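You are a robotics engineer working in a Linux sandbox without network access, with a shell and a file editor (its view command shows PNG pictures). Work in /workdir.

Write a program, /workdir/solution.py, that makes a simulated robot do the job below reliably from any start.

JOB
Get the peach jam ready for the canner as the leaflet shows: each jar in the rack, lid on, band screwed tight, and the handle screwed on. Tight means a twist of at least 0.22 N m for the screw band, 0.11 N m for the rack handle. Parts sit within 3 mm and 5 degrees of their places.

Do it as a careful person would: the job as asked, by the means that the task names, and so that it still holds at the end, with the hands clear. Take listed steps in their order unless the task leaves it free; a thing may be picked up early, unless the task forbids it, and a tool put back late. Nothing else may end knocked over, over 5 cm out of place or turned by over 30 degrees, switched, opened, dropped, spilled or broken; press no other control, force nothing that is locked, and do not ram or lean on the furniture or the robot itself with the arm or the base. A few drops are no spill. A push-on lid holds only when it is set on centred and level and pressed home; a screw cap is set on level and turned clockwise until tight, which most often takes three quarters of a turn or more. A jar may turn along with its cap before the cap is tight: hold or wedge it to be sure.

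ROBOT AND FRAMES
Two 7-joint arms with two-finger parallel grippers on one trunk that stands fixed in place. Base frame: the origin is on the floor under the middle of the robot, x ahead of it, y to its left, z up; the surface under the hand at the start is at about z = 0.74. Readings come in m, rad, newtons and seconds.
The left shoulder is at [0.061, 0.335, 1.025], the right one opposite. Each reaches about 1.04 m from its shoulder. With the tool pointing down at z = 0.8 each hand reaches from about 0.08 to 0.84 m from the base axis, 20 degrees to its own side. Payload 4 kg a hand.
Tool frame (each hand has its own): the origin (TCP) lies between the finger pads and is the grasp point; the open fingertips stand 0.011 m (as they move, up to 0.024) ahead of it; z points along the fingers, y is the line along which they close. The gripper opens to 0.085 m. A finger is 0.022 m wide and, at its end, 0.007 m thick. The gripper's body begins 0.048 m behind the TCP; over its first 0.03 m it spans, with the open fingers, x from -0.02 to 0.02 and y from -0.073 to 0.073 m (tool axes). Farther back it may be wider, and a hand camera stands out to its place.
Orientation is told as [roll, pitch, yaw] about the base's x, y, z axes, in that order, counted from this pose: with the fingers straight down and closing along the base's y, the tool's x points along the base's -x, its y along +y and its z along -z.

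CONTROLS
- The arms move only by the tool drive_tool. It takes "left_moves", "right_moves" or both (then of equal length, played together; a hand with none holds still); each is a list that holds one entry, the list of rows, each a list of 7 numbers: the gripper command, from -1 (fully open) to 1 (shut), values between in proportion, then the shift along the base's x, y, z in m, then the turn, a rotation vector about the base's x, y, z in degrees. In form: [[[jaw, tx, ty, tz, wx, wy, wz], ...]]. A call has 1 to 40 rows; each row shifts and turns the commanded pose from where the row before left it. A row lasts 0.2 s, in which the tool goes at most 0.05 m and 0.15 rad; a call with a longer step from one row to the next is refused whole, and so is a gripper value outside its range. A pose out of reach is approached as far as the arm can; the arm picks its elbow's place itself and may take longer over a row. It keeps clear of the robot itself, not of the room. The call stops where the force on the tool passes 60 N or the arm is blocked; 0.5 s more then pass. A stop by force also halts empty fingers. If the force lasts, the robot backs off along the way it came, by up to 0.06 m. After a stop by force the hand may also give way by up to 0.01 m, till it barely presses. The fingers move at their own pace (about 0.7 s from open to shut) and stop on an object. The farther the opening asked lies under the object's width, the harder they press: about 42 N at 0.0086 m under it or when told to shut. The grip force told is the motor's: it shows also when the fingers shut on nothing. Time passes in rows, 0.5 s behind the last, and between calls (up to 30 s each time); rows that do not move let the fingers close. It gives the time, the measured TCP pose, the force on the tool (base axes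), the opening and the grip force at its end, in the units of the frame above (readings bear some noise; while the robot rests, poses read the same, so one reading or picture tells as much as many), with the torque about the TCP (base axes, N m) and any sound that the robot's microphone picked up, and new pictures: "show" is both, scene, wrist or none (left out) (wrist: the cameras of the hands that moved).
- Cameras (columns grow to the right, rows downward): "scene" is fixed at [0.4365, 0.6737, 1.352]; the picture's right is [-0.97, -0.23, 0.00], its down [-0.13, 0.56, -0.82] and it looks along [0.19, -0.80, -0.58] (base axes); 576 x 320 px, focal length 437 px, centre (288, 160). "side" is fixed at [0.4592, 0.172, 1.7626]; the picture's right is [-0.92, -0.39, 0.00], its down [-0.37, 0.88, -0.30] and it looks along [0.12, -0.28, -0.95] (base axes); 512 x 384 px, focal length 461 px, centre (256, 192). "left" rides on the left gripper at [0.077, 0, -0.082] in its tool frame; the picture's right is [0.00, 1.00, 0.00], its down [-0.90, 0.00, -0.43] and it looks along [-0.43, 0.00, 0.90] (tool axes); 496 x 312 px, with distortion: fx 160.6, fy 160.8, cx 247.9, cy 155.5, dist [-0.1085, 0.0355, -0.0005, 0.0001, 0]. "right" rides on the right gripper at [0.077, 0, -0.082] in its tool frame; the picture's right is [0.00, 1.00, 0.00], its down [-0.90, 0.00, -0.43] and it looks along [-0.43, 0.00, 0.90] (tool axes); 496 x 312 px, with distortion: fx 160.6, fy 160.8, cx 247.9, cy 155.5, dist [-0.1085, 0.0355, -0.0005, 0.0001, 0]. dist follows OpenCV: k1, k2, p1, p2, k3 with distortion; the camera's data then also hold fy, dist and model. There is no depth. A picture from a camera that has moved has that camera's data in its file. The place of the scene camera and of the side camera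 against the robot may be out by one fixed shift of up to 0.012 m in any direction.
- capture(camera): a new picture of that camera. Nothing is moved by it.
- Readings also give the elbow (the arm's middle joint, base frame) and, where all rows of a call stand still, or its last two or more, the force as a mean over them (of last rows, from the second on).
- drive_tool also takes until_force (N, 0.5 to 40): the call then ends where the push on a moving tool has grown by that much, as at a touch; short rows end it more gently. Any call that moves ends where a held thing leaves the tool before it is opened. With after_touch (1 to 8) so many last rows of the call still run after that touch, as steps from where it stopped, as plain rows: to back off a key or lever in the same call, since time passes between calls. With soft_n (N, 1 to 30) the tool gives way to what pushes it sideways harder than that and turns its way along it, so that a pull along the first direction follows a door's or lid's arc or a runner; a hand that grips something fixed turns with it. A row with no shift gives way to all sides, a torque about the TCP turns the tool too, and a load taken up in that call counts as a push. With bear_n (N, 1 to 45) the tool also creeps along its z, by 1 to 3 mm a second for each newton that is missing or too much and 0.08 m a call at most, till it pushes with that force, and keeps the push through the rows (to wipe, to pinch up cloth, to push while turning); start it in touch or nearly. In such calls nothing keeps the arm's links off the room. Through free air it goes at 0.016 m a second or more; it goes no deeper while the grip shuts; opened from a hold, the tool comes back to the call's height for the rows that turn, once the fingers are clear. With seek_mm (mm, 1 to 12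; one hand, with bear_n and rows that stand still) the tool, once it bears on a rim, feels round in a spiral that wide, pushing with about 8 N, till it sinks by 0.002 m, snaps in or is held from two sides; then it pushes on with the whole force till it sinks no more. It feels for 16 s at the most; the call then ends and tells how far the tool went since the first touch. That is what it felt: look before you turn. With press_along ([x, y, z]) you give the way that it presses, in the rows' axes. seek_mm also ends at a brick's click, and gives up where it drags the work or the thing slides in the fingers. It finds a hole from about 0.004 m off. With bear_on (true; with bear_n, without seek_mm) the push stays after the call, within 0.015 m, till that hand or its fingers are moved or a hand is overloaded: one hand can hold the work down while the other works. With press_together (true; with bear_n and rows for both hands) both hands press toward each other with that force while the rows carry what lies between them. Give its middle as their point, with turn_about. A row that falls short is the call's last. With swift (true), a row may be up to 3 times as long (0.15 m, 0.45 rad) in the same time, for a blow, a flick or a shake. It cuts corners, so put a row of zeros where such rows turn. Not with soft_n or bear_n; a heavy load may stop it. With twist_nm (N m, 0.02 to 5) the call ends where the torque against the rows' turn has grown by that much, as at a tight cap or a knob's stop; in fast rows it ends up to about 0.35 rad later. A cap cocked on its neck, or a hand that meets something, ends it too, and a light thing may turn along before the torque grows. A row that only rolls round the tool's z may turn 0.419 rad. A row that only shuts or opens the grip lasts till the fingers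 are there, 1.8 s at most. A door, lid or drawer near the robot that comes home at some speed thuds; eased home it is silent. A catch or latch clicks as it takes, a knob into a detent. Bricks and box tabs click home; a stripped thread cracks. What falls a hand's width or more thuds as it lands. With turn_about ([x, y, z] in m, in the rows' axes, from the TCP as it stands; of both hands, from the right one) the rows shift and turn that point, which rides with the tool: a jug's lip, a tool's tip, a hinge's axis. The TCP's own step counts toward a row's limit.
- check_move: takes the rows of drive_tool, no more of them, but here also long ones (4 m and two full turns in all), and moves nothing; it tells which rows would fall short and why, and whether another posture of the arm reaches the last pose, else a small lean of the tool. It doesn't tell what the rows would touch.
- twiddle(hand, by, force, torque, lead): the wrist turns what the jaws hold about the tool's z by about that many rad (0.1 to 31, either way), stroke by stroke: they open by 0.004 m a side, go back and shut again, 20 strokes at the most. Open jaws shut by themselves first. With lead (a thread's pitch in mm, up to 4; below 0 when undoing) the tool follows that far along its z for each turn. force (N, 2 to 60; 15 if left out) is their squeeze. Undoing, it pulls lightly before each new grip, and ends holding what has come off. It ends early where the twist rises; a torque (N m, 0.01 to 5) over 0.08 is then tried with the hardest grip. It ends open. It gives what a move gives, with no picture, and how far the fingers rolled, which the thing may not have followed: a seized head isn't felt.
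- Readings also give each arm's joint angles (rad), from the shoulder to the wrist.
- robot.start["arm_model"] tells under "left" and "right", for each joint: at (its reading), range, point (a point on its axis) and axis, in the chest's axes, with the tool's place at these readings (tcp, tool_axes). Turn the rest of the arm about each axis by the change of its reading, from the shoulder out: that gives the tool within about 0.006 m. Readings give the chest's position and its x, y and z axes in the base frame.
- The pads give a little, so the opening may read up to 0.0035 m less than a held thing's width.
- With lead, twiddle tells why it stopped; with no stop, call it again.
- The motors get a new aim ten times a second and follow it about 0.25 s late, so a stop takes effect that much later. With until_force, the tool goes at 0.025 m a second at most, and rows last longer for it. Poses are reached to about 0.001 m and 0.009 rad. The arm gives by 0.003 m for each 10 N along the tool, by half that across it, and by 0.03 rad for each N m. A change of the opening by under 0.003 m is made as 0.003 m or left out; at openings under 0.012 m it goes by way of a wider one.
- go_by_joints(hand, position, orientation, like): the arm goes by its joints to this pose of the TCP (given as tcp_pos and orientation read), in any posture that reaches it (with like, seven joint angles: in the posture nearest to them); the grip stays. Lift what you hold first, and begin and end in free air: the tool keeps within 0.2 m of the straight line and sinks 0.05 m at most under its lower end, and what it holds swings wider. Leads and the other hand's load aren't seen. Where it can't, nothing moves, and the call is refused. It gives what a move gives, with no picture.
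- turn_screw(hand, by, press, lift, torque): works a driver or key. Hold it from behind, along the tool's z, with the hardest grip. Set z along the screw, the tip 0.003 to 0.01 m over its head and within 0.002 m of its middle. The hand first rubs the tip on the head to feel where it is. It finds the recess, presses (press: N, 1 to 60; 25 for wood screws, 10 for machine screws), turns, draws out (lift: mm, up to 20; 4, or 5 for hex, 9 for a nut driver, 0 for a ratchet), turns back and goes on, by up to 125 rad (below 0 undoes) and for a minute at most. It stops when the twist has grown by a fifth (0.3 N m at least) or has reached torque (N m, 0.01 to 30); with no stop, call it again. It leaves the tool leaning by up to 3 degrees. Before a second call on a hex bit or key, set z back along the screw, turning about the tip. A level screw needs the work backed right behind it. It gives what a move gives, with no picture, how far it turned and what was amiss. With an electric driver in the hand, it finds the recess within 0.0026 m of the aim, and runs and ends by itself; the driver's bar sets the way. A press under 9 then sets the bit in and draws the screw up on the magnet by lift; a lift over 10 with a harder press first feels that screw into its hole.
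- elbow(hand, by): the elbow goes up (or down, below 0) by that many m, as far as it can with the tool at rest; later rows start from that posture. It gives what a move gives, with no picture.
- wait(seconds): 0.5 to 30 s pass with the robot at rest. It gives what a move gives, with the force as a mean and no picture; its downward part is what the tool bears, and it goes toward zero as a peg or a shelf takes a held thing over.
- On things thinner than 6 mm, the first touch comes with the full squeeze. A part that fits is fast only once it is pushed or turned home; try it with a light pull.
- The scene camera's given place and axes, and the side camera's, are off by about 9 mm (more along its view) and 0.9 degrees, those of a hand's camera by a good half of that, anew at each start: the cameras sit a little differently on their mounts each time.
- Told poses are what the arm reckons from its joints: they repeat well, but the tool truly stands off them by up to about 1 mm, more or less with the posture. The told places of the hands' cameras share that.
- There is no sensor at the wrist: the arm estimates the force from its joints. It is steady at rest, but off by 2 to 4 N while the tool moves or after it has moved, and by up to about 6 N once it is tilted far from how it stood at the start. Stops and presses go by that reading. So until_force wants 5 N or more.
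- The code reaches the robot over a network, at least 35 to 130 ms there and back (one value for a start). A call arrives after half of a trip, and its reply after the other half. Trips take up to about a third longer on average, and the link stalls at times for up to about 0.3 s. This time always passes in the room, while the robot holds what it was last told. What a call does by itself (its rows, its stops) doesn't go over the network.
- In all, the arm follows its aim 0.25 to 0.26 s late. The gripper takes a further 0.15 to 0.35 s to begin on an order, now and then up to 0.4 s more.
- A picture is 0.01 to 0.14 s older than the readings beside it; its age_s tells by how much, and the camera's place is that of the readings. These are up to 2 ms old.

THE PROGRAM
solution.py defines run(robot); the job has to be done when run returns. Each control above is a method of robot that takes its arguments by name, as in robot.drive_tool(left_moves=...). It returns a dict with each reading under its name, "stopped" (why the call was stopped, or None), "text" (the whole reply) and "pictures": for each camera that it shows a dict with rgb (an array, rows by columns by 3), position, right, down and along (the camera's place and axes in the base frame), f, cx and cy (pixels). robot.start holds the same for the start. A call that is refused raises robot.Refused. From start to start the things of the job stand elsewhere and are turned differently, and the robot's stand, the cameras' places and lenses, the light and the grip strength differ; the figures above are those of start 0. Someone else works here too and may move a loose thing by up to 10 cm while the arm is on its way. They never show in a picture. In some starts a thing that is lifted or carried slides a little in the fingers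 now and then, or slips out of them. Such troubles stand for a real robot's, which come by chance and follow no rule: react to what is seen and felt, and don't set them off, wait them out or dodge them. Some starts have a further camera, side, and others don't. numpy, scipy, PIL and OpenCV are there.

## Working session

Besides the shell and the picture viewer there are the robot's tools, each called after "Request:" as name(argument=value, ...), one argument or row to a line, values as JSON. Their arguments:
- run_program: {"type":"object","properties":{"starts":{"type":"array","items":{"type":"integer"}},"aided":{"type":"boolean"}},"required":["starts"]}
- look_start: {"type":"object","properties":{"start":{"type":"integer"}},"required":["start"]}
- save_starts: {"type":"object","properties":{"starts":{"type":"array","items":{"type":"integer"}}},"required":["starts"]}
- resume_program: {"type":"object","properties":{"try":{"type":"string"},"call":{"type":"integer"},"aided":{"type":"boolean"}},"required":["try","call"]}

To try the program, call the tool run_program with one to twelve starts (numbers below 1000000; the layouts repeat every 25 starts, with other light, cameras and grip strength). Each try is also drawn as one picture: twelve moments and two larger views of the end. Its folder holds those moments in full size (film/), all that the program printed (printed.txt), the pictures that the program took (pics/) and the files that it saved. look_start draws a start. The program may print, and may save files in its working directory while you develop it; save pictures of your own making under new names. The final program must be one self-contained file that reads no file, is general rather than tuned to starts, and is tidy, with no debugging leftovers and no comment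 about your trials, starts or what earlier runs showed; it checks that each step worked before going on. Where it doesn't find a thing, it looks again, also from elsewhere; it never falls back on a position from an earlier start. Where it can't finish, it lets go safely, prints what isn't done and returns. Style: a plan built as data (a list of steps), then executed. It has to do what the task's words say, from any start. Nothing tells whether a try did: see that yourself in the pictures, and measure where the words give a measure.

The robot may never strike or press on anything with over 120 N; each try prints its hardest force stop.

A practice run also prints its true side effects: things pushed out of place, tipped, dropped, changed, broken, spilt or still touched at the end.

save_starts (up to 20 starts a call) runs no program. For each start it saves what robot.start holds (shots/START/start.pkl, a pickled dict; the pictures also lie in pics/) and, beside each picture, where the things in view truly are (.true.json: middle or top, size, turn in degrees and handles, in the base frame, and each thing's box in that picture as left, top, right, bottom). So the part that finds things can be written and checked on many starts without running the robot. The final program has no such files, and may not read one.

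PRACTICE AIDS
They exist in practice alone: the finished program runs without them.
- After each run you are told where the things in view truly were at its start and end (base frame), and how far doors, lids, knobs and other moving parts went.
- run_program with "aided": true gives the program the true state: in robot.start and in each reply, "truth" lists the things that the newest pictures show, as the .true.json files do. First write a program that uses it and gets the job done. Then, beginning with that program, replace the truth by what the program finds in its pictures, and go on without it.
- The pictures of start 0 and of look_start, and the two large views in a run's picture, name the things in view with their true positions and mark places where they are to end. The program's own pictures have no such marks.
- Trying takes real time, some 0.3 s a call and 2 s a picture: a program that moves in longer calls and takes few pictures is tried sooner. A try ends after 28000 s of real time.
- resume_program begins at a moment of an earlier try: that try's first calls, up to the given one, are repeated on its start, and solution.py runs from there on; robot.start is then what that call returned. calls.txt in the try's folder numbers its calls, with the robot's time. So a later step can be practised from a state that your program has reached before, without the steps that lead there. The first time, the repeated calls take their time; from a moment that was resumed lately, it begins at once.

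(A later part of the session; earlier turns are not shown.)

```bash
cd /workdir && cat src/20_arm.py src/30_camera.py
```

```text
# ---------------------------------------------------------------------------
# The arms
# ---------------------------------------------------------------------------

ROWS_PER_CALL = 40
ROW_SHIFT = 0.04
ROW_TURN = 7.5
MIDDLE_YAW = 160.0
UPPER_ARM = 0.42
ARM_LENGTH = 0.722


def between(start, goal, shift=ROW_SHIFT, turn=ROW_TURN):
    """Evenly spaced poses that lead from start to goal."""
    way, swing = goal.point - start.point, goal.angles - start.angles
    count = int(np.ceil(max(np.linalg.norm(way) / shift, np.linalg.norm(swing) / turn, 1.0)))
    return [Pose(start.point + way * k / count, *(start.angles + swing * k / count).tolist())
            for k in range(1, count + 1)]


def path_through(corners):
    return [pose for start, goal in zip(corners, corners[1:]) for pose in between(start, goal)]


class Link:
    """The robot's controls, with the newest of each reading."""

    def __init__(self, robot):
        self.robot = robot
        self.readings = dict(robot.start)

    def call(self, control, **arguments):
        try:
            reply = getattr(self.robot, control)(**arguments)
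        except self.robot.Refused as refusal:
            raise Trouble(f"{control} was refused: {refusal}") from refusal
        self.readings.update(reply)
        return reply


class Arm:
    def __init__(self, link, side):
        self.link, self.side = link, side
        self.sign = 1.0 if side == "left" else -1.0
        self.shoulder = np.array([0.061, 0.335 * self.sign, 1.025])
        self.home = Pose(np.array([0.47, 0.48 * self.sign, 0.96]), 170.0 * self.sign)
        self.yaws = [self.sign * yaw for yaw in range(-20, 331, 10)]
        self.opening = MAX_OPENING
        self.mount = np.zeros(6)
        self.load = None
        self.taken_at = None

    def read(self, name):
        return np.array(self.link.readings[f"{self.side}_{name}"], dtype=float)

    @property
    def pose(self):
        axes = Rotation.from_euler("xyz", self.read("orientation")).as_matrix() @ FINGERS_DOWN
        winding = self.sign * (MIDDLE_YAW - np.degrees(self.read("joint angles")[6]))
        return Pose.from_axes(self.read("tcp_pos"), axes, winding)

    @property
    def width(self):
        return float(self.read("width"))

    def holds(self, width):
        return abs(self.width - width) < 0.0035 and float(self.read("finger_force")) > 5.0

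    def check_load(self):
        if self.load and not self.holds(self.load.kind.width):
            raise Trouble(f"the {self.load.kind.name} has slipped from the {self.side} hand")

    def points(self):
        """Points on the hand and on what it holds, in the tool's frame."""
        if self.load:
            return np.vstack([hand_points(self.load.kind.width), self.load.points()])
        return hand_points(round(self.opening, 3))

    def twist_about(self, centre):
        """The torque on the tool about the vertical through centre."""
        return float(self.read("torque")[2] + np.cross(self.pose.point - centre, self.read("wrist_force"))[2])

    def winding_for(self, yaw):
        """The same yaw, wound so that it lies in the middle of the wrist's range."""
        return self.sign * MIDDLE_YAW + wrapped(yaw - self.sign * MIDDLE_YAW)

    def overreach(self, pose):
        """How far the pose must be drawn level toward the shoulder (below 0: pushed away) to suit the arm."""
        wrist = pose.backed(WRIST_BEHIND).point - self.shoulder
        farthest = np.sqrt(max(ARM_LENGTH ** 2 - wrist[2] ** 2, 0.0))
        nearest = np.sqrt(max(UPPER_ARM ** 2 - (UPPER_ARM - wrist[2]) ** 2, 0.28 ** 2))
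        out = np.hypot(wrist[0], wrist[1])
        return float(out - np.clip(out, nearest, farthest))

    def wrist_angle(self, pose):
        """About where the last joint stands at this pose, with the elbow up."""
        return 180.0 - self.sign * (pose.yaw - bearing(pose.backed(WRIST_BEHIND).point - self.shoulder))

    def reaches(self, *poses):
        return all(self.overreach(pose) == 0.0 and abs(self.wrist_angle(pose)) < 160.0 for pose in poses)

    def within_reach(self, pose):
        return pose.shifted(-self.overreach(pose) * heading(bearing(pose.backed(WRIST_BEHIND).point - self.shoulder)))

    def rows(self, poses):
        """The rows of drive_tool that lead from each of the poses to the next."""
        jaw = float(np.clip(1.0 - 2.0 * self.opening / MAX_OPENING, -1.0, 1.0))
        return [[jaw, *(b.point - a.point).tolist(),
                 *Rotation.from_matrix(b.axes @ a.axes.T).as_rotvec(degrees=True).tolist()]
                for a, b in zip(poses, poses[1:])]

    def drive(self, rows, **options):
        """Play the rows. Tells why they were stopped, if they were."""
        return self.link.call("drive_tool", **{f"{self.side}_moves": [rows]}, **options)["stopped"]

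    def follow(self, poses, **options):
        """Lead the tool through the poses. Tells why it was stopped, if it was."""
        for first in range(0, len(poses), ROWS_PER_CALL):
            stopped = self.drive(self.rows([self.pose, *poses[first:first + ROWS_PER_CALL]]), **options)
            if stopped:
                return stopped
        return None

    def go(self, *goals):
        """Move through free air, by way of the goals."""
        stopped = self.follow(path_through([self.pose, *goals]))
        self.check_load()
        if stopped:
            raise Trouble(f"the {self.side} hand was stopped: {stopped}")

    def is_at(self, goal, shift, turn):
        pose = self.pose
        return np.linalg.norm(pose.point - goal.point) < shift and np.abs(pose.angles - goal.angles).max() < turn

    def go_exactly(self, goal):
        """Move through free air, and correct what is left between the tool and the goal."""
        for _ in range(3):
            if self.is_at(goal, 0.0005, 0.4):
                return
            self.go(goal)
        if not self.is_at(goal, 0.002, 1.5):
            raise Trouble(f"the {self.side} hand does not get to its pose")

    def grip(self, opening):
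        self.opening = opening
        self.drive(self.rows([self.pose] * 2))

    def feel(self, goal, beyond=0.0, force=6.0, pace=0.003):
        """Move slowly to the goal, or on beyond it, up to a touch. Tells how far short of it the tool ends."""
        way = unit(goal.point - self.pose.point)
        for _ in range(2):
            touched = self.follow(between(self.pose, goal.shifted(way * beyond), shift=pace), until_force=force)
            short = float((goal.point - self.pose.point) @ way)
            if not touched or short < 0.002:
                break
        return short


# ---------------------------------------------------------------------------
# Pictures of the hands' cameras
# ---------------------------------------------------------------------------

FAINT = 0.06


def contrast(change, colour):
    """A change of colour as a share of the brightness, with mere shading counted less than a change of hue."""
    hue = unit(colour + 1.0)
    shading = hue * (change * hue).sum(axis=-1, keepdims=True)
    return (change - 0.7 * shading) / (colour.mean(axis=-1, keepdims=True) + 30.0)


def warmth(colour):
    """About 0.1 for metal and paper, 0.4 for wood and over 1 for jam."""
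    return np.log((colour[..., 0] + 8.0) / (colour[..., 2] + 8.0))


@lru_cache(maxsize=4)
def pixel_rays(lens, rows, columns):
    """The ray of each pixel, in the camera's frame."""
    fx, fy, cx, cy, *distortion = lens
    pixels = np.stack(np.meshgrid(np.arange(columns), np.arange(rows)), axis=-1).reshape(-1, 1, 2).astype(float)
    matrix = np.array([[fx, 0.0, cx], [0.0, fy, cy], [0.0, 0.0, 1.0]])
    flat = cv2.undistortPointsIter(pixels, matrix, np.array(distortion), None, None, (cv2.TERM_CRITERIA_COUNT, 20, 0.0))
    return np.dstack([flat.reshape(rows, columns, 2), np.ones((rows, columns))]).astype(np.float32)


def camera_in_tool(mount):
    """The camera's place and axes in the tool's frame; mount is its shift and turn from where it should be."""
    return CAMERA_PLACE + CAMERA_AXES @ mount[:3], CAMERA_AXES @ Rotation.from_rotvec(mount[3:]).as_matrix()


@lru_cache(maxsize=32)
def hand_outline(lens, rows, columns, mount, opening):
    """The pixels that show the hand itself."""
    place, axes = camera_in_tool(np.array(mount))
    inverse = 1.0 / (pixel_rays(lens, rows, columns) @ axes.T.astype(np.float32) + 1e-9)
    covered = np.zeros((rows, columns), bool)
    for span in gripper_spans(opening):
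        low, high = [(span[:, end] - place).astype(np.float32) * inverse for end in (0, 1)]
        covered |= np.maximum(np.minimum(low, high).max(axis=2), 0.0) < np.maximum(low, high).min(axis=2)
    return covered


class View:
    """A picture, and the place from which it was taken."""

    def __init__(self, picture, pose, opening, mount):
        self.lens = (picture["f"], picture["fy"], picture["cx"] - 0.5, picture["cy"] - 0.5, *picture["dist"])
        self.rgb = picture["rgb"].astype(np.float32)
        self.pose = pose
        self.remount(mount)
        self.hand = hand_outline(self.lens, *self.rgb.shape[:2], tuple(mount), round(opening, 3))
        self.hide([])

    def remount(self, mount):
        place, axes = camera_in_tool(mount)
        self.place, self.axes = self.pose.to_base(place), self.pose.axes @ axes

    def hide(self, parts):
        """Leave out the pixels that show the hand or these parts."""
        covered = self.hand.astype(np.uint8)
        for part in parts:
            cv2.fillConvexPoly(covered, cv2.convexHull(self.project(part.points()).round().astype(np.int32)), 1)
        self.clear = 1.0 - cv2.dilate(covered, np.ones((5, 5), np.uint8)).astype(np.float32)

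    def project(self, points):
        fx, fy, cx, cy, k1, k2, p1, p2, k3 = self.lens
        local = (points - self.place) @ self.axes
        x, y = [np.clip(local[..., k] / np.maximum(local[..., 2], 1e-4), -4.0, 4.0) for k in (0, 1)]
        square = x * x + y * y
        gain = 1.0 + square * (k1 + square * (k2 + square * k3))
        return np.stack([cx + fx * (x * gain + 2.0 * p1 * x * y + p2 * (square + 2.0 * x * x)),
                         cy + fy * (y * gain + p1 * (square + 2.0 * y * y) + 2.0 * p2 * x * y)], axis=-1)

    def onto(self, point, z):
        """Where the ray through a point meets this height."""
        return self.place + (point - self.place) * (z - self.place[2]) / (point[2] - self.place[2])

    def middle(self, z):
        """The point at this height that shows in the middle of the picture."""
        return self.onto(self.place + self.axes[:, 2], z)

    def at_pixels(self, pixels):
        """The colours at a table of pixels, and which of them are in clear view."""
        pixels = pixels.astype(np.float32)
        colours = cv2.remap(self.rgb, pixels, None, cv2.INTER_CUBIC, borderMode=cv2.BORDER_REPLICATE)
        return np.maximum(colours, 0.0), cv2.remap(self.clear, pixels, None, cv2.INTER_LINEAR) > 0.99

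    def sample(self, points):
        return self.at_pixels(self.project(points))

    def edges_near(self, points, tangents, span):
        """For each point of a curve: the edge within span pixels of it, its normal, and how plain it is."""
        pixels = self.project(points)
        normals = unit(self.project(points + 1e-4 * tangents) - pixels) @ [[0.0, 1.0], [-1.0, 0.0]]
        offsets = np.arange(-span - 1.0, span + 1.05, 0.1)
        colours, clear = self.at_pixels(pixels[:, None] + normals[:, None] * offsets[:, None])
        colours = cv2.GaussianBlur(colours, (0, 0), sigmaX=2.0, sigmaY=0.6)
        slope = np.linalg.norm(contrast(colours[:, 15:] - colours[:, :-15], colours.mean(axis=1, keepdims=True)), axis=2)
        offsets = offsets[:-15] + 0.75
        crests = np.zeros_like(slope)
        crests[:, 1:-1] = slope[:, 1:-1] * (slope[:, 1:-1] >= np.maximum(slope[:, :-2], slope[:, 2:]))
        best = (np.sqrt(crests) * np.exp(-0.5 * (offsets / span) ** 2)).argmax(axis=1)
        strength = crests[np.arange(len(best)), best] ** 2
        plain = np.where(clear.all(axis=1), strength / (strength + FAINT ** 2), np.nan)
        return pixels + normals * offsets[best, None], normals, plain


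def snap(view, outline, leeway, spans):
    """Fit a curve to the edges in a picture, looking for them within ever smaller spans of pixels.

    outline(x) gives the curve's points and tangents; leeway tells how far from zero each x is
    expected. Tells the best x, and the share of the curve in view that then lies on an edge.
    """
    def misses(x):
        return ((view.project(outline(x)[0]) - edges) * normals).sum(axis=1)

    def costs(x):
        miss = misses(x)
        return np.concatenate([np.sqrt(weights * np.log1p((miss / 0.5) ** 2)) * np.sign(miss), x / leeway])

    x = np.zeros(len(leeway))
    for span in spans:
        edges, normals, plain = view.edges_near(*outline(x), span)
        weights = np.nan_to_num(plain)
        x = least_squares(costs, x, x_scale=leeway, ftol=1e-4).x
    in_view = max(np.isfinite(plain).sum(), 0.4 * len(plain))
    return x, float((weights * (np.abs(misses(x)) < 0.6)).sum() / in_view)


class Plan:
    """A picture redrawn as a map of a level square; rows run along x and columns along y."""

    def __init__(self, view, centre, half, step):
        ticks = np.arange(-round(half / step), round(half / step) + 1) * step
        self.corner, self.step = centre - [ticks[-1], ticks[-1], 0.0], step
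        self.points = centre + np.dstack([*np.meshgrid(ticks, ticks, indexing="ij"), np.zeros((len(ticks),) * 2)])
        self.rgb, self.clear = view.sample(self.points)

    def at(self, row, column):
        return self.corner + np.array([row, column, 0.0]) * self.step

    def disc(self, radius):
        size = 2 * round(radius / self.step) + 1
        return cv2.getStructuringElement(cv2.MORPH_ELLIPSE, (size, size))

    def blurred(self, image, sigma):
        return cv2.GaussianBlur(image.astype(np.float32), (0, 0), sigma / self.step)

    def stencil(self, offsets, weights=1.0):
        """A kernel that takes the weighted mean over these offsets."""
        cells = np.round(offsets[:, :2] / self.step).astype(int)
        reach = np.abs(cells).max()
        kernel = np.zeros((2 * reach + 1,) * 2, np.float32)
        np.add.at(kernel, tuple((cells + reach).T), weights / np.float32(len(cells)))
        return kernel

    def grain(self, sigma):
        """The direction of the edge at each spot, as a complex number of twice its angle, near 1 for a plain edge."""
        colour = self.blurred(self.rgb, sigma)
        slopes = [contrast(2.5 * sigma * slope, colour) for slope in np.gradient(colour, self.step, axis=(0, 1))]
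        doubled = (slopes[0] + 1j * slopes[1]) ** 2
        return doubled.sum(axis=2) / (np.abs(doubled).sum(axis=2) + FAINT ** 2) * self.clear

    def support(self, grain, offsets, normals):
        """For a curve shifted to each spot: the share of it that lies on edges of the right direction."""
        doubled = (normals[:, 0] + 1j * normals[:, 1]) ** 2
        agreement = sum(correlate(part(grain), self.stencil(offsets, part(doubled))) for part in (np.real, np.imag))
        return agreement / np.maximum(correlate(self.clear, self.stencil(offsets)), 0.6)

    def peaks(self, score, least, spacing):
        """The places and heights of the score's peaks, the highest first."""
        rows, columns = np.nonzero((score >= cv2.dilate(score, self.disc(spacing))) & (score > least))
        return sorted(((self.at(*cell), float(score[cell])) for cell in zip(rows, columns)), key=lambda peak: -peak[1])

    def best(self, scores):
        """For pairs of a label and a map of scores: each top score, its place and its label; the highest first."""
        tops = [(float(score.max()), self.at(*np.unravel_index(score.argmax(), score.shape)), label)
                for label, score in scores]
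        return sorted(tops, key=lambda top: -top[0])


def correlate(image, kernel):
    return cv2.filter2D(image.astype(np.float32), -1, kernel, borderType=cv2.BORDER_CONSTANT)


# ---------------------------------------------------------------------------
# Seeing the rack
# ---------------------------------------------------------------------------

def darkness(plan):
    """How much darker each spot is than what lies round it, for spots the size of the rack's holes."""
    grey = plan.rgb.mean(axis=2)
    around = cv2.morphologyEx(grey, cv2.MORPH_CLOSE, plan.disc(0.007))
    return (around - grey) / (around + 5.0) * plan.clear


def see_holes(view, centre):
    """The middles of the round, dark spots that may be holes of a rack at this place."""
    plan = Plan(view, centre, Rack.RADIUS + 0.012, 0.0005)
    dark = darkness(plan)
    spots = (dark > np.maximum(0.5 * cv2.dilate(dark, plan.disc(0.003)), 0.2)).astype(np.uint8)
    count, labels, stats, middles = cv2.connectedComponentsWithStats(spots)
    clear = cv2.erode(plan.clear.astype(np.uint8), plan.disc(0.001))
    holes = []
    for label in range(1, count):
        if 0.6 < stats[label, cv2.CC_STAT_AREA] * plan.step ** 2 / (np.pi * Rack.HOLE_RADIUS ** 2) < 1.6:
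            cells = np.nonzero(labels == label)
            narrow, wide = np.linalg.eigvalsh(np.cov(cells))
            if wide < 1.5 * narrow and clear[cells].all():
                holes.append(plan.at(*middles[label][::-1]))
    return np.array(holes).reshape(-1, 3)


def fit_rack(view, rack):
    """The rack's exact place from a rough one, with the holes that agree on it and their numbers."""
    holes = see_holes(view, rack.centre) @ [1.0, 1j, 0.0]
    pattern = Rack(np.zeros(3), 0.0).holes() @ [1.0, 1j, 0.0]
    centre, turn = complex(*rack.centre[:2]), np.exp(1j * np.radians(rack.yaw))
    for within in (0.006, 0.004, 0.0025, 0.002):
        gaps = np.abs(holes[:, None] - (centre + turn * pattern))
        near = gaps.min(axis=1) < within
        if near.sum() < 5:
            return rack, [], []
        seen, numbers = holes[near], gaps.argmin(axis=1)[near]
        turn, centre = np.linalg.lstsq(np.vander(pattern[numbers], 2), seen, rcond=None)[0]
    turn /= abs(turn)
    centre = (seen - turn * pattern[numbers]).mean()
    rack = Rack(np.array([centre.real, centre.imag, RACK_FLOOR]), rack.yaw + wrapped(np.angle(turn, deg=True) - rack.yaw))
    return rack, np.array([[hole.real, hole.imag, RACK_FLOOR] for hole in seen]), numbers


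def find_rack(view, around, reach, near_yaw=0.0):
    """The rack, by the pattern of its holes, within reach of a place; or None."""
    plan = Plan(view, at_height(around, RACK_FLOOR), reach + Rack.RADIUS, 0.0015)
    dark = darkness(plan)
    spots = np.minimum(plan.blurred(dark, 0.0025) - plan.blurred(dark, 0.005), 0.15)
    guesses = plan.best((yaw, correlate(spots, plan.stencil(Rack(np.zeros(3), yaw).holes())))
                        for yaw in near_yaw + np.arange(-45.0, 45.0, 2.5))
    fits = [fit_rack(view, Rack(centre, yaw)) for _, centre, yaw in guesses[:3]]
    rack, holes, _ = max(fits, key=lambda fit: len(fit[1]))
    return rack if len(holes) >= 12 else None


def track_rack(view, rack):
    """The rack, looked for first where it was; or None."""
    near, holes, _ = fit_rack(view, rack)
    if len(holes) >= 8 and apart(near.centre, rack.centre) < 0.004 and abs(near.yaw - rack.yaw) < 3.0:
        return near
    return find_rack(view, rack.centre, 0.11, rack.yaw)


def fit_mount(views, rack):
    """How the camera sits on the hand, and where the rack is, so that all views agree on the holes."""
    def placed(x):
        return Rack(rack.centre + [x[6], x[7], 0.0], rack.yaw + np.degrees(x[8]))

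    def misses(x):
        for view in views:
            view.remount(x[:6])
        holes = placed(x).holes()
        return np.concatenate([view.project(holes[numbers]) - pixels for view, pixels, numbers in sightings]).ravel()

    x = np.zeros(9)
    for needed in (2, len(views) - 1):
        racks = [(view, find_rack(view, placed(x).centre, 0.03, rack.yaw)) for view in views]
        fits = [(view, *fit_rack(view, seen)[1:]) for view, seen in racks if seen]
        sightings = [(view, view.project(holes), numbers) for view, holes, numbers in fits if len(holes)]
        if len(sightings) < needed:
            raise Trouble("the rack's holes are not to be seen")
        x = least_squares(misses, x, loss="soft_l1", f_scale=0.3, x_scale=0.001).x
    if max(np.median(np.abs(miss)) for miss in np.array_split(misses(x), 2 * len(sightings))) > 1.0:
        raise Trouble("the views of the rack do not agree")
    return x[:6], placed(x)
```

```bash
cd /workdir && cat src/32_parts.py src/40_bench.py
```

```text
# ---------------------------------------------------------------------------
# Seeing the board and the leaflet
# ---------------------------------------------------------------------------

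def square_outline(half, yaw):
    """Points on the sides of a level square round the origin, and the outward normals there."""
    steps = np.linspace(-0.92, 0.92, 40)[:, None] * half
    sides = [yaw + 90.0 * k for k in range(4)]
    return (np.vstack([half * heading(side) + steps * heading(side + 90.0) for side in sides]),
            np.repeat([heading(side) for side in sides], len(steps), axis=0))


def see_board(view):
    """The likeliest place of the board in a picture from above, by its square rim; and how plainly it shows."""
    plan = Plan(view, view.middle(BOARD_RIM), 0.2 + Board.HALF, 0.0025)
    grain = plan.grain(0.003)
    support, centre, yaw = plan.best((yaw, plan.support(grain, *square_outline(Board.HALF, yaw)))
                                     for yaw in np.arange(-45.0, 45.0, 2.5))[0]

    def outline(x):
        points, normals = square_outline(Board.HALF + x[3], yaw + x[2])
        return centre + [x[0], x[1], 0.0] + points, np.cross(UP, normals)

    x, fit = snap(view, outline, np.array([0.005, 0.005, 2.0, 0.001]), (2.0, 1.5))
    colours, clear = view.sample(centre + square_outline(0.11, yaw)[0][None])
    wooden = (warmth(colours[clear]) > 0.28).sum() > 0.8 * clear.sum()
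    return Board(centre + [x[0], x[1], 0.0], yaw + x[2]), (support + fit) / 2 * wooden


def find_board(views):
    board, plainness = max(map(see_board, views), key=lambda sighting: sighting[1])
    return board if plainness > 0.72 else None


def find_leaflet(views, rack):
    """The leaflet behind the rack, by its lower edge: a long line with wood before it and paper behind; or None."""
    paper = 0.0
    for view in views:
        plan = Plan(view, at_height(rack.centre + [0.15, 0.0, 0.0], TABLE), 0.15 + LEAFLET_HALF, 0.003)
        white = (warmth(plan.rgb) < 0.28) & (plan.rgb.mean(axis=2) > 0.7 * np.median(view.rgb))
        paper = paper + np.where(white, 1.0, -1.0) * plan.clear
    steps = np.linspace(-LEAFLET_HALF, LEAFLET_HALF, 140)[:, None]
    depths = np.array([-0.012, -0.008, -0.003, 0.003, 0.006, 0.009])

    def score(facing):
        offsets = np.vstack([depth * heading(facing) + steps * heading(facing + 90.0) for depth in depths])
        return correlate(np.sign(paper), plan.stencil(offsets, np.repeat(np.sign(depths), len(steps))))

    support, middle, facing = plan.best((facing, score(facing)) for facing in np.arange(-30.0, 31.0, 1.0))[0]
    return leaflet_solid(middle, facing) if support > 0.5 else None


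# ---------------------------------------------------------------------------
# Seeing round parts that stand upright
# ---------------------------------------------------------------------------

# The circles that show on each kind, as (radius, height over the foot, degrees of arc round the far side).
RIMS = {JAR: ((0.0215, 0.0535, 360.0),),
        LID: ((0.0256, 0.003, 360.0),),
        BAND: ((0.0208, 0.014, 360.0), (0.0275, 0.0135, 220.0)),
        HANDLE: ((0.0155, 0.111, 360.0),)}
GOOD_FIT = 0.45


def rim_outline(view, part, swell=0.0):
    """Points on the circles that show on a part, and the tangents there."""
    away = unit(np.cross(part.axis, np.cross(part.foot - view.place, part.axis)))
    points, tangents = [], []
    for radius, height, arc in RIMS[part.kind]:
        angles = np.radians(np.arange(2.5 - arc / 2, arc / 2, 5.0))[:, None]
        out = np.cos(angles) * away + np.sin(angles) * np.cross(part.axis, away)
        points.append(part.along(height) + (radius + swell) * out)
        tangents.append(np.cross(part.axis, out))
    return np.vstack(points), np.vstack(tangents)


def rim_peaks(view, kind, foot, reach, least):
    """Upright parts that may stand within reach of a foot and level with it, each with its support."""
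    middle = foot + UP * RIMS[kind][0][1]
    pixel = min(np.linalg.norm(middle - view.place) / view.lens[0], 0.0018)
    plan = Plan(view, middle, reach + 0.032, max(0.5 * pixel, reach / 250.0))
    out = spokes(UP, 180)
    score = plan.support(plan.grain(0.8 * pixel), np.vstack([radius * out for radius, _, _ in RIMS[kind]]),
                         np.vstack([out for _ in RIMS[kind]]))
    return [(Part(kind, at_height(place, foot[2])), support)
            for place, support in plan.peaks(score, least, 0.004) if apart(place, foot) < reach]


def fit_upright(view, part):
    """An upright part of known height, fitted to the edges near it; and how well it fits."""
    def moved(x):
        return Part(part.kind, part.foot + [x[0], x[1], 0.0], part.axis)

    x, fit = snap(view, lambda x: rim_outline(view, moved(x), x[2]), np.array([0.005, 0.005, 0.0001]), (1.5, 1.2))
    return moved(x), fit


def fit_free(view, part):
    """A part between the fingers that may have slid or tipped there, fitted to the edges near it."""
    def moved(x):
        axis = Rotation.from_rotvec(view.pose.axes[:, 1] * x[3], degrees=True).apply(part.axis)
        return Part(part.kind, part.top + view.pose.axes @ x[:3] - axis * part.kind.height, axis)

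    leeway = np.array([0.005, 0.001, 0.005, 4.0])
    x, fit = snap(view, lambda x: rim_outline(view, moved(x)), leeway, (2.0, 1.5, 1.2))
    return moved(x), fit


def looks_like(view, part):
    """Whether the part is in clear view, with the colours of its kind inside, on and round its rim."""
    radius, height, _ = RIMS[part.kind][0]
    tones = []
    for shares, least in (((0.2, 0.45, 0.7), 0.95), ((1.1, 1.2), 0.7), ((1.55, 1.7), 0.4)):
        colours, clear = view.sample(np.array([part.along(height) + radius * share * spokes(UP, 32) for share in shares]))
        if clear.mean() < least:
            return False
        tones.append((np.median(warmth(colours[clear])), np.median(colours[clear])))
    (inner_warmth, inner_light), (rim_warmth, rim_light), (outer_warmth, outer_light) = tones
    jam = inner_warmth > 0.85 and inner_light > 30.0
    bare = inner_warmth < 0.3 and outer_warmth > inner_warmth + 0.12
    return {JAR: jam,
            LID: bare and inner_light > 0.65 * outer_light,
            HANDLE: bare and inner_light < 0.75 * outer_light,
            BAND: not jam and not bare and (rim_warmth > 0.5 or rim_light > 1.2 * inner_light)}[part.kind]


def see_upright(view, scene, around, reach):
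    """The loose parts that stand within reach of a place, each with how plainly it shows."""
    sightings = []
    for kind, level in ((JAR, TRAY_FLOOR), (LID, PEG_TOP - 0.006), (BAND, TRAY_FLOOR), (HANDLE, TRAY_FLOOR)):
        height = RIMS[kind][0][1]
        if view.place[2] < level + height + 0.06:
            continue
        for part, support in rim_peaks(view, kind, at_height(around, level), reach, 0.5)[:16]:
            rest = scene.rest_for(kind, part.foot)
            part.foot = at_height(view.onto(part.along(height), rest + height), rest)
            if scene.is_open_table(part.foot) and angle_between(view.place - part.top, UP) < 55.0:
                part, fit = fit_upright(view, part)
                if support + fit > 1.15 and looks_like(view, part):
                    sightings.append((part, (support + fit) / 2))
    return sightings


def take_stock(sightings, scene, least):
    """Fill the scene with the most credible of the sightings, as far as parts are missing there."""
    def credit(part, plainness):
        agreeing = sum(other.kind is part.kind and np.linalg.norm(other.top - part.top) < 0.008
                       for other, _ in sightings if other is not part)
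        return plainness + 0.1 * min(agreeing, 2) - 0.12 * scene.is_unusual(part)

    scene.strays = []
    scene.loose = [part for part in scene.loose if apart(part.foot, scene.rack.centre) < Rack.RADIUS]
    for part, plainness in sorted(sightings, key=lambda sighting: -credit(*sighting)):
        if credit(part, plainness) > least and scene.missing(part.kind) > 0 and not scene.loose_near(part):
            scene.loose.append(part)


def measure(view, part, within=0.004):
    """A part that should be about here, as the picture shows it; or None."""
    guesses = [part] + [guess for guess, _ in rim_peaks(view, part.kind, part.foot, within, 0.35)]
    seen, fit = max((fit_upright(view, guess) for guess in guesses),
                    key=lambda entry: entry[1] - 20.0 * apart(entry[0].foot, part.foot))
    return seen if fit > GOOD_FIT and apart(seen.foot, part.foot) < within else None


def measure_freely(view, part):
    """A part between the fingers that may also be higher or lower than thought, or tipped; or None."""
    steady, steady_fit = fit_upright(view, part)
    guesses = [steady]
    if steady_fit < 0.65:
        for rise in (0.0, -0.004, 0.004, -0.008, -0.012):
            guesses += [guess for guess, _ in rim_peaks(view, part.kind, part.foot + UP * rise, 0.015, 0.3)
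                        if abs((guess.foot - part.foot) @ view.pose.axes[:, 1]) < 0.003][:2]
    free, fit = max((fit_free(view, guess) for guess in guesses),
                    key=lambda entry: entry[1] - 10.0 * np.linalg.norm(entry[0].top - part.top))
    if steady_fit > max(fit - 0.12, GOOD_FIT):
        return steady
    return free if fit > GOOD_FIT else None


# ---------------------------------------------------------------------------
# Seeing the handle
# ---------------------------------------------------------------------------

KNOB_MIDDLE = 0.105


def handle_outline(view, handle):
    """Points on the handle's outline and the tangents there: the sides of its pieces, and the rims of both ends."""
    points, tangents = [], []
    for radius, low, high in HANDLE.profile:
        sight = handle.along((low + high) / 2) - view.place
        side = unit(np.cross(handle.axis, sight))
        heights = np.arange(low + 0.003, high - 0.002, 0.002)[:, None]
        for sign in (-1.0, 1.0):
            points.append(handle.along(heights) + sign * radius * side)
            tangents.append(np.tile(handle.axis, (len(heights), 1)))
        if radius > 0.008:
            onward = np.cross(side, handle.axis) * np.sign(-sight @ handle.axis)
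            angles = np.radians(np.arange(-80.0, 81.0, 10.0))[:, None]
            for height, sign in ((low, -1.0), (high, 1.0)):
                out = sign * np.cos(angles) * onward + np.sin(angles) * side
                points.append(handle.along(height) + (radius - 0.0005) * out)
                tangents.append(np.cross(handle.axis, out))
    return np.vstack(points), np.vstack(tangents)


def shifted_handle(handle, shift, turn):
    """The handle after a shift and a turn about the place where the fingers take it."""
    axis = Rotation.from_rotvec(turn, degrees=True).apply(handle.axis)
    return Part(HANDLE, handle.along(HANDLE.grip_height) + shift - axis * HANDLE.grip_height, axis)


def fit_handle(view, handle, shifts, turns, length=HANDLE.height):
    """The handle, fitted to the edges along so much of its length; and how well it fits.

    The shifts and turns are the ways in which it may be off, each as long as is to be expected.
    """
    def moved(x):
        return shifted_handle(handle, x[:len(shifts)] @ shifts, x[len(shifts):] @ turns)

    points = handle_outline(view, handle)[0]
    heights = (points - handle.foot) @ handle.axis
    off_knob = np.linalg.norm(np.cross(unit(points - view.place), handle.along(KNOB_MIDDLE) - view.place), axis=1)
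    shown = (heights < length + 0.001) & ((off_knob > 0.018) | (heights > KNOB_MIDDLE - 0.01))
    x, fit = snap(view, lambda x: [table[shown] for table in handle_outline(view, moved(x))],
                  np.ones(len(shifts) + len(turns)), (3.0, 2.0, 1.5))
    return moved(x), fit


def measure_lying_handle(view, handle, scene):
    """The handle that lies about here with each end on what is under it, and how well it fits."""
    for _ in range(2):
        socket, knob = [view.onto(end, scene.floor_at(end) + radius)
                        for end, radius in ((handle.foot, 0.01), (handle.along(KNOB_MIDDLE), 0.016))]
        axis = unit(knob - socket)
        handle, fit = fit_handle(view, Part(HANDLE, knob - axis * KNOB_MIDDLE, axis),
                                 np.diag([0.005, 0.005, 0.0002]), np.diag([0.2, 0.2, 3.0]))
    return handle, fit


def measure_held_handle(view, handle):
    """The handle in the fingers, by its socket: it may have tipped about their line or slid along its shaft; or None."""
    hinge = view.pose.axes[:, 1]
    shifts = np.array([0.0005 * hinge, 0.0003 * np.cross(hinge, handle.axis), 0.0015 * handle.axis])
    fits = []
    for turn in np.arange(-15.0, 15.1, 2.5):
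        guess = shifted_handle(handle, 0.0, hinge * turn)
        seen, fit = fit_handle(view, guess, shifts, 5.0 * hinge[None], length=0.025)
        fits.append((fit - 0.01 * angle_between(seen.axis, handle.axis), seen))
    fit, seen = max(fits, key=lambda entry: entry[0])
    return seen if fit > GOOD_FIT else None


def shaft_support(view, handle):
    """The share of the shaft that shows as a strip of bare metal."""
    heights = np.linspace(0.004, 0.088, 22)[:, None]
    side = unit(np.cross(handle.axis, handle.foot - view.place))
    colours, clear = view.sample(np.array([handle.along(heights) + offset * side for offset in (0.0, -0.01, 0.01)]))
    middle, *sides = warmth(colours)
    return float((np.clip((np.minimum(*sides) - middle) / 0.12, 0.0, 1.0) * (middle > -0.2) * clear.all(axis=0)).mean())


def see_lying_handle(view, scene, around, reach):
    """Where the handle may lie within reach of a place, by its black knob and bare shaft; with how plainly it shows."""
    plan = Plan(view, at_height(around, TABLE + 0.016), reach + 0.03, 0.002)
    grey = plan.rgb.mean(axis=2)
    black = (grey < 0.9 * np.median(grey[plan.clear])) & (np.abs(warmth(plan.rgb) - 0.05) < 0.25) & plan.clear
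    axes = [unit(heading(angle) + UP * 0.06) for angle in range(0, 360, 2)]
    sightings = []
    for spot, _ in plan.peaks(plan.blurred(black, 0.006) - plan.blurred(black, 0.02), 0.2, 0.008)[:16]:
        if scene.is_open_table(spot, margin=0.0):
            knob = view.onto(spot, scene.floor_at(spot) + 0.016)
            guess = max((Part(HANDLE, knob - axis * KNOB_MIDDLE, axis) for axis in axes),
                        key=lambda guess: shaft_support(view, guess))
            if shaft_support(view, guess) > 0.4:
                handle, fit = measure_lying_handle(view, guess, scene)
                if fit > GOOD_FIT and shaft_support(view, handle) > 0.65:
                    sightings.append((handle, fit + 0.3 * shaft_support(view, handle)))
    return sightings


def locate_handle(view, handle, scene):
    """The loose handle that should be about here, as a close picture shows it; or None."""
    if handle.lean < 20.0:
        return measure(view, handle, within=0.012)
    seen, fit = measure_lying_handle(view, handle, scene)
    sightings = see_lying_handle(view, scene, handle.along(KNOB_MIDDLE), 0.05)
    if fit > 0.35 and shaft_support(view, seen) > 0.8:
        sightings.append((seen, fit + 0.3 * shaft_support(view, seen)))
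    return max(sightings, key=lambda sighting: sighting[1])[0] if sightings else None


def see_loose(view, scene, around, reach):
    return see_upright(view, scene, around, reach) + see_lying_handle(view, scene, around, reach)


# ---------------------------------------------------------------------------
# Moving about and looking
# ---------------------------------------------------------------------------

TRAVEL_ROOM = 0.012
LOOK_HEIGHT = 0.065
STRAIGHT_DOWN = -25.5
HOME_JOINTS = [-0.35, 0.4, 0.0, 1.65, 0.0, 1.1, 0.5]
RACK_SPOTS = ((0.62, 0.08), (0.7, 0.16), (0.52, 0.04))
SURVEY_SPOTS = ((0.52, 0.28), (0.72, 0.24), (0.62, 0.42), (0.48, 0.1), (0.8, 0.36), (0.66, 0.08), (0.48, 0.46))
CALIBRATION_VIEWS = ((180.0, -25.0, 0.17, 0.0), (125.0, -12.0, 0.2, 0.06), (150.0, -40.0, 0.22, -0.07),
                     (235.0, -15.0, 0.15, -0.03), (200.0, -35.0, 0.24, 0.1))


def looking_at(target, yaw, tilt, distance, aside=0.0):
    """The pose from which the hand's camera sees a target, so far to the right of its picture's middle."""
    return Pose.putting(CAMERA_PLACE + CAMERA_AXES @ [aside, -0.02, distance], target, yaw, tilt)


class Bench:
    """The two arms at the table, and what they know of it."""

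    def __init__(self, robot):
        self.link = Link(robot)
        self.left, self.right = Arm(self.link, "left"), Arm(self.link, "right")
        self.scene = Scene()

    def other(self, arm):
        return self.right if arm is self.left else self.left

    def arms_for(self, place):
        """Both arms, the nearer one first."""
        return sorted((self.left, self.right), key=lambda arm: apart(arm.shoulder, place))

    def arms_at_hand(self):
        """Both arms, first the one that is out over the table."""
        return sorted((self.left, self.right), key=lambda arm: -apart(arm.pose.point, arm.home.point))

    def route(self, arm, goal):
        """The corners of a way to the goal: up, across and down, as low as the things allow."""
        other = self.other(arm)
        solids = self.scene.solids() + self.scene.floors() + hand_solids(other.pose, other.width)
        start, points = arm.pose, arm.points()
        for height in np.arange(max(start.point[2], goal.point[2]), 1.2, 0.015):
            level = [start.raised_to(height), *between(start.raised_to(height), goal.raised_to(height))]
            level = [arm.within_reach(pose) for pose in level]
            if all(room_around(pose.to_base(points), solids, TRAVEL_ROOM) >= TRAVEL_ROOM for pose in level):
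                return [*level, goal]
        raise Trouble(f"the {arm.side} hand has no free way")

    def travel(self, arm, goal):
        arm.go(*self.route(arm, goal))
        if not arm.is_at(goal, 0.004, 2.5):
            arm.go_exactly(goal)

    def rest(self, arm):
        """Take the hand off to its own side."""
        if np.linalg.norm(arm.pose.point - arm.home.point) > 0.02:
            self.travel(arm, arm.home)

    def unfold(self, arm):
        """Take the hand off to its own side, with the elbow up and the wrist unwound."""
        arm.go(arm.within_reach(arm.pose.raised_to(arm.home.point[2])))
        self.link.call("go_by_joints", hand=arm.side, position=arm.home.point.tolist(),
                       orientation=[0.0, 0.0, float(np.radians(arm.home.yaw))], like=HOME_JOINTS)

    def use(self, arm):
        self.rest(self.other(arm))
        return arm

    def look(self, arm):
        picture = self.link.call("capture", camera=arm.side)["pictures"][arm.side]
        return View(picture, arm.pose, arm.width, arm.mount)

    def look_from(self, arm, pose):
        """A picture from this pose, or from the nearest one over it that is free and in reach."""
        solids = self.scene.solids() + self.scene.floors()
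        pose = arm.within_reach(pose)
        while room_around(pose.to_base(arm.points()), solids, TRAVEL_ROOM) < TRAVEL_ROOM:
            pose = arm.within_reach(pose.raised(0.01))
        self.travel(arm, pose)
        return self.look(arm)

    def overview(self, arm, spot):
        """A picture from high over a spot on the arm's own side."""
        arm.opening = MAX_OPENING
        place = np.array([spot[0], spot[1] * arm.sign, TABLE])
        tilt = float(np.interp(spot[0], [0.5, 0.72], [-8.0, STRAIGHT_DOWN]))
        return self.look_from(self.use(arm), looking_at(place, 180.0 * arm.sign, tilt, 0.32))

    def best_pose(self, arm, poses, opening, solids, near_yaw, least=0.003):
        """Of the poses that the arm reaches, the one with most room and least turning; or None."""
        best, best_score = None, -np.inf
        for pose in poses:
            if arm.reaches(pose, pose.raised(LOOK_HEIGHT)) and clearance(pose, opening, self.scene.floors()) > 0.0005:
                room = min(clearance(pose.raised(up), opening, solids, 0.008) for up in (0.0, 0.02, 0.045))
                score = room * 1000.0 - abs(pose.yaw - near_yaw) / 50.0
                if room >= least and score > best_score:
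                    best, best_score = pose, score
        return best

    def see_rack(self, view):
        rack = track_rack(view, self.scene.rack)
        if rack is None:
            raise Trouble("the rack is not where it was")
        self.scene.move_rack(rack)

    def find_rack(self):
        known = self.scene.rack
        for spot, arm in product(RACK_SPOTS, (self.left, self.right)):
            view = self.overview(arm, spot)
            rack = track_rack(view, known) if known else find_rack(view, view.middle(RACK_FLOOR), 0.25)
            if rack:
                return self.scene.move_rack(rack)
        raise Trouble("the rack is not to be seen")

    def calibrate(self, arm):
        """Learn how the hand's camera sits on its mount, from pictures of the rack's holes."""
        self.use(arm).opening = MAX_OPENING
        views = [self.look_from(arm, looking_at(self.scene.rack.centre, yaw * arm.sign, tilt, distance, aside))
                 for yaw, tilt, distance, aside in CALIBRATION_VIEWS]
        arm.mount, rack = fit_mount(views, self.scene.rack)
        self.scene.move_rack(rack)

    def survey(self):
        """Look the table over from above, and from more places for as long as parts are missing."""
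        scene, arms = self.scene, self.arms_at_hand()
        views = [self.overview(arm, spot) for arm in arms for spot in SURVEY_SPOTS[:2]]
        scene.leaflet = scene.leaflet or find_leaflet(views, scene.rack)
        scene.board = find_board(views) or scene.board
        sightings = [sighting for view in views for sighting in see_loose(view, scene, view.middle(TABLE), 0.32)]
        for spot in SURVEY_SPOTS[2:]:
            take_stock(sightings, scene, least=0.7)
            if not any(scene.missing(kind) for kind in (JAR, LID, BAND, HANDLE)):
                return
            for arm in self.arms_at_hand():
                view = self.overview(arm, spot)
                scene.board = scene.board or find_board([view])
                sightings += see_loose(view, scene, view.middle(TABLE), 0.32)
        take_stock(sightings, scene, least=0.58)

    def note_neighbours(self, view, part):
        """Bring the places of the parts round this one up to date, and take note of any that are new here."""
        scene = self.scene
        for seen, plainness in see_loose(view, scene, part.foot, 0.11):
            known = scene.loose_near(seen)
            if plainness > 0.72 and not known:
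                scene.strays.append(seen)
            elif plainness > 0.72 and known != [part] and len(known) == 1 and known[0].kind is seen.kind:
                known[0].foot, known[0].axis = seen.foot, seen.axis
```

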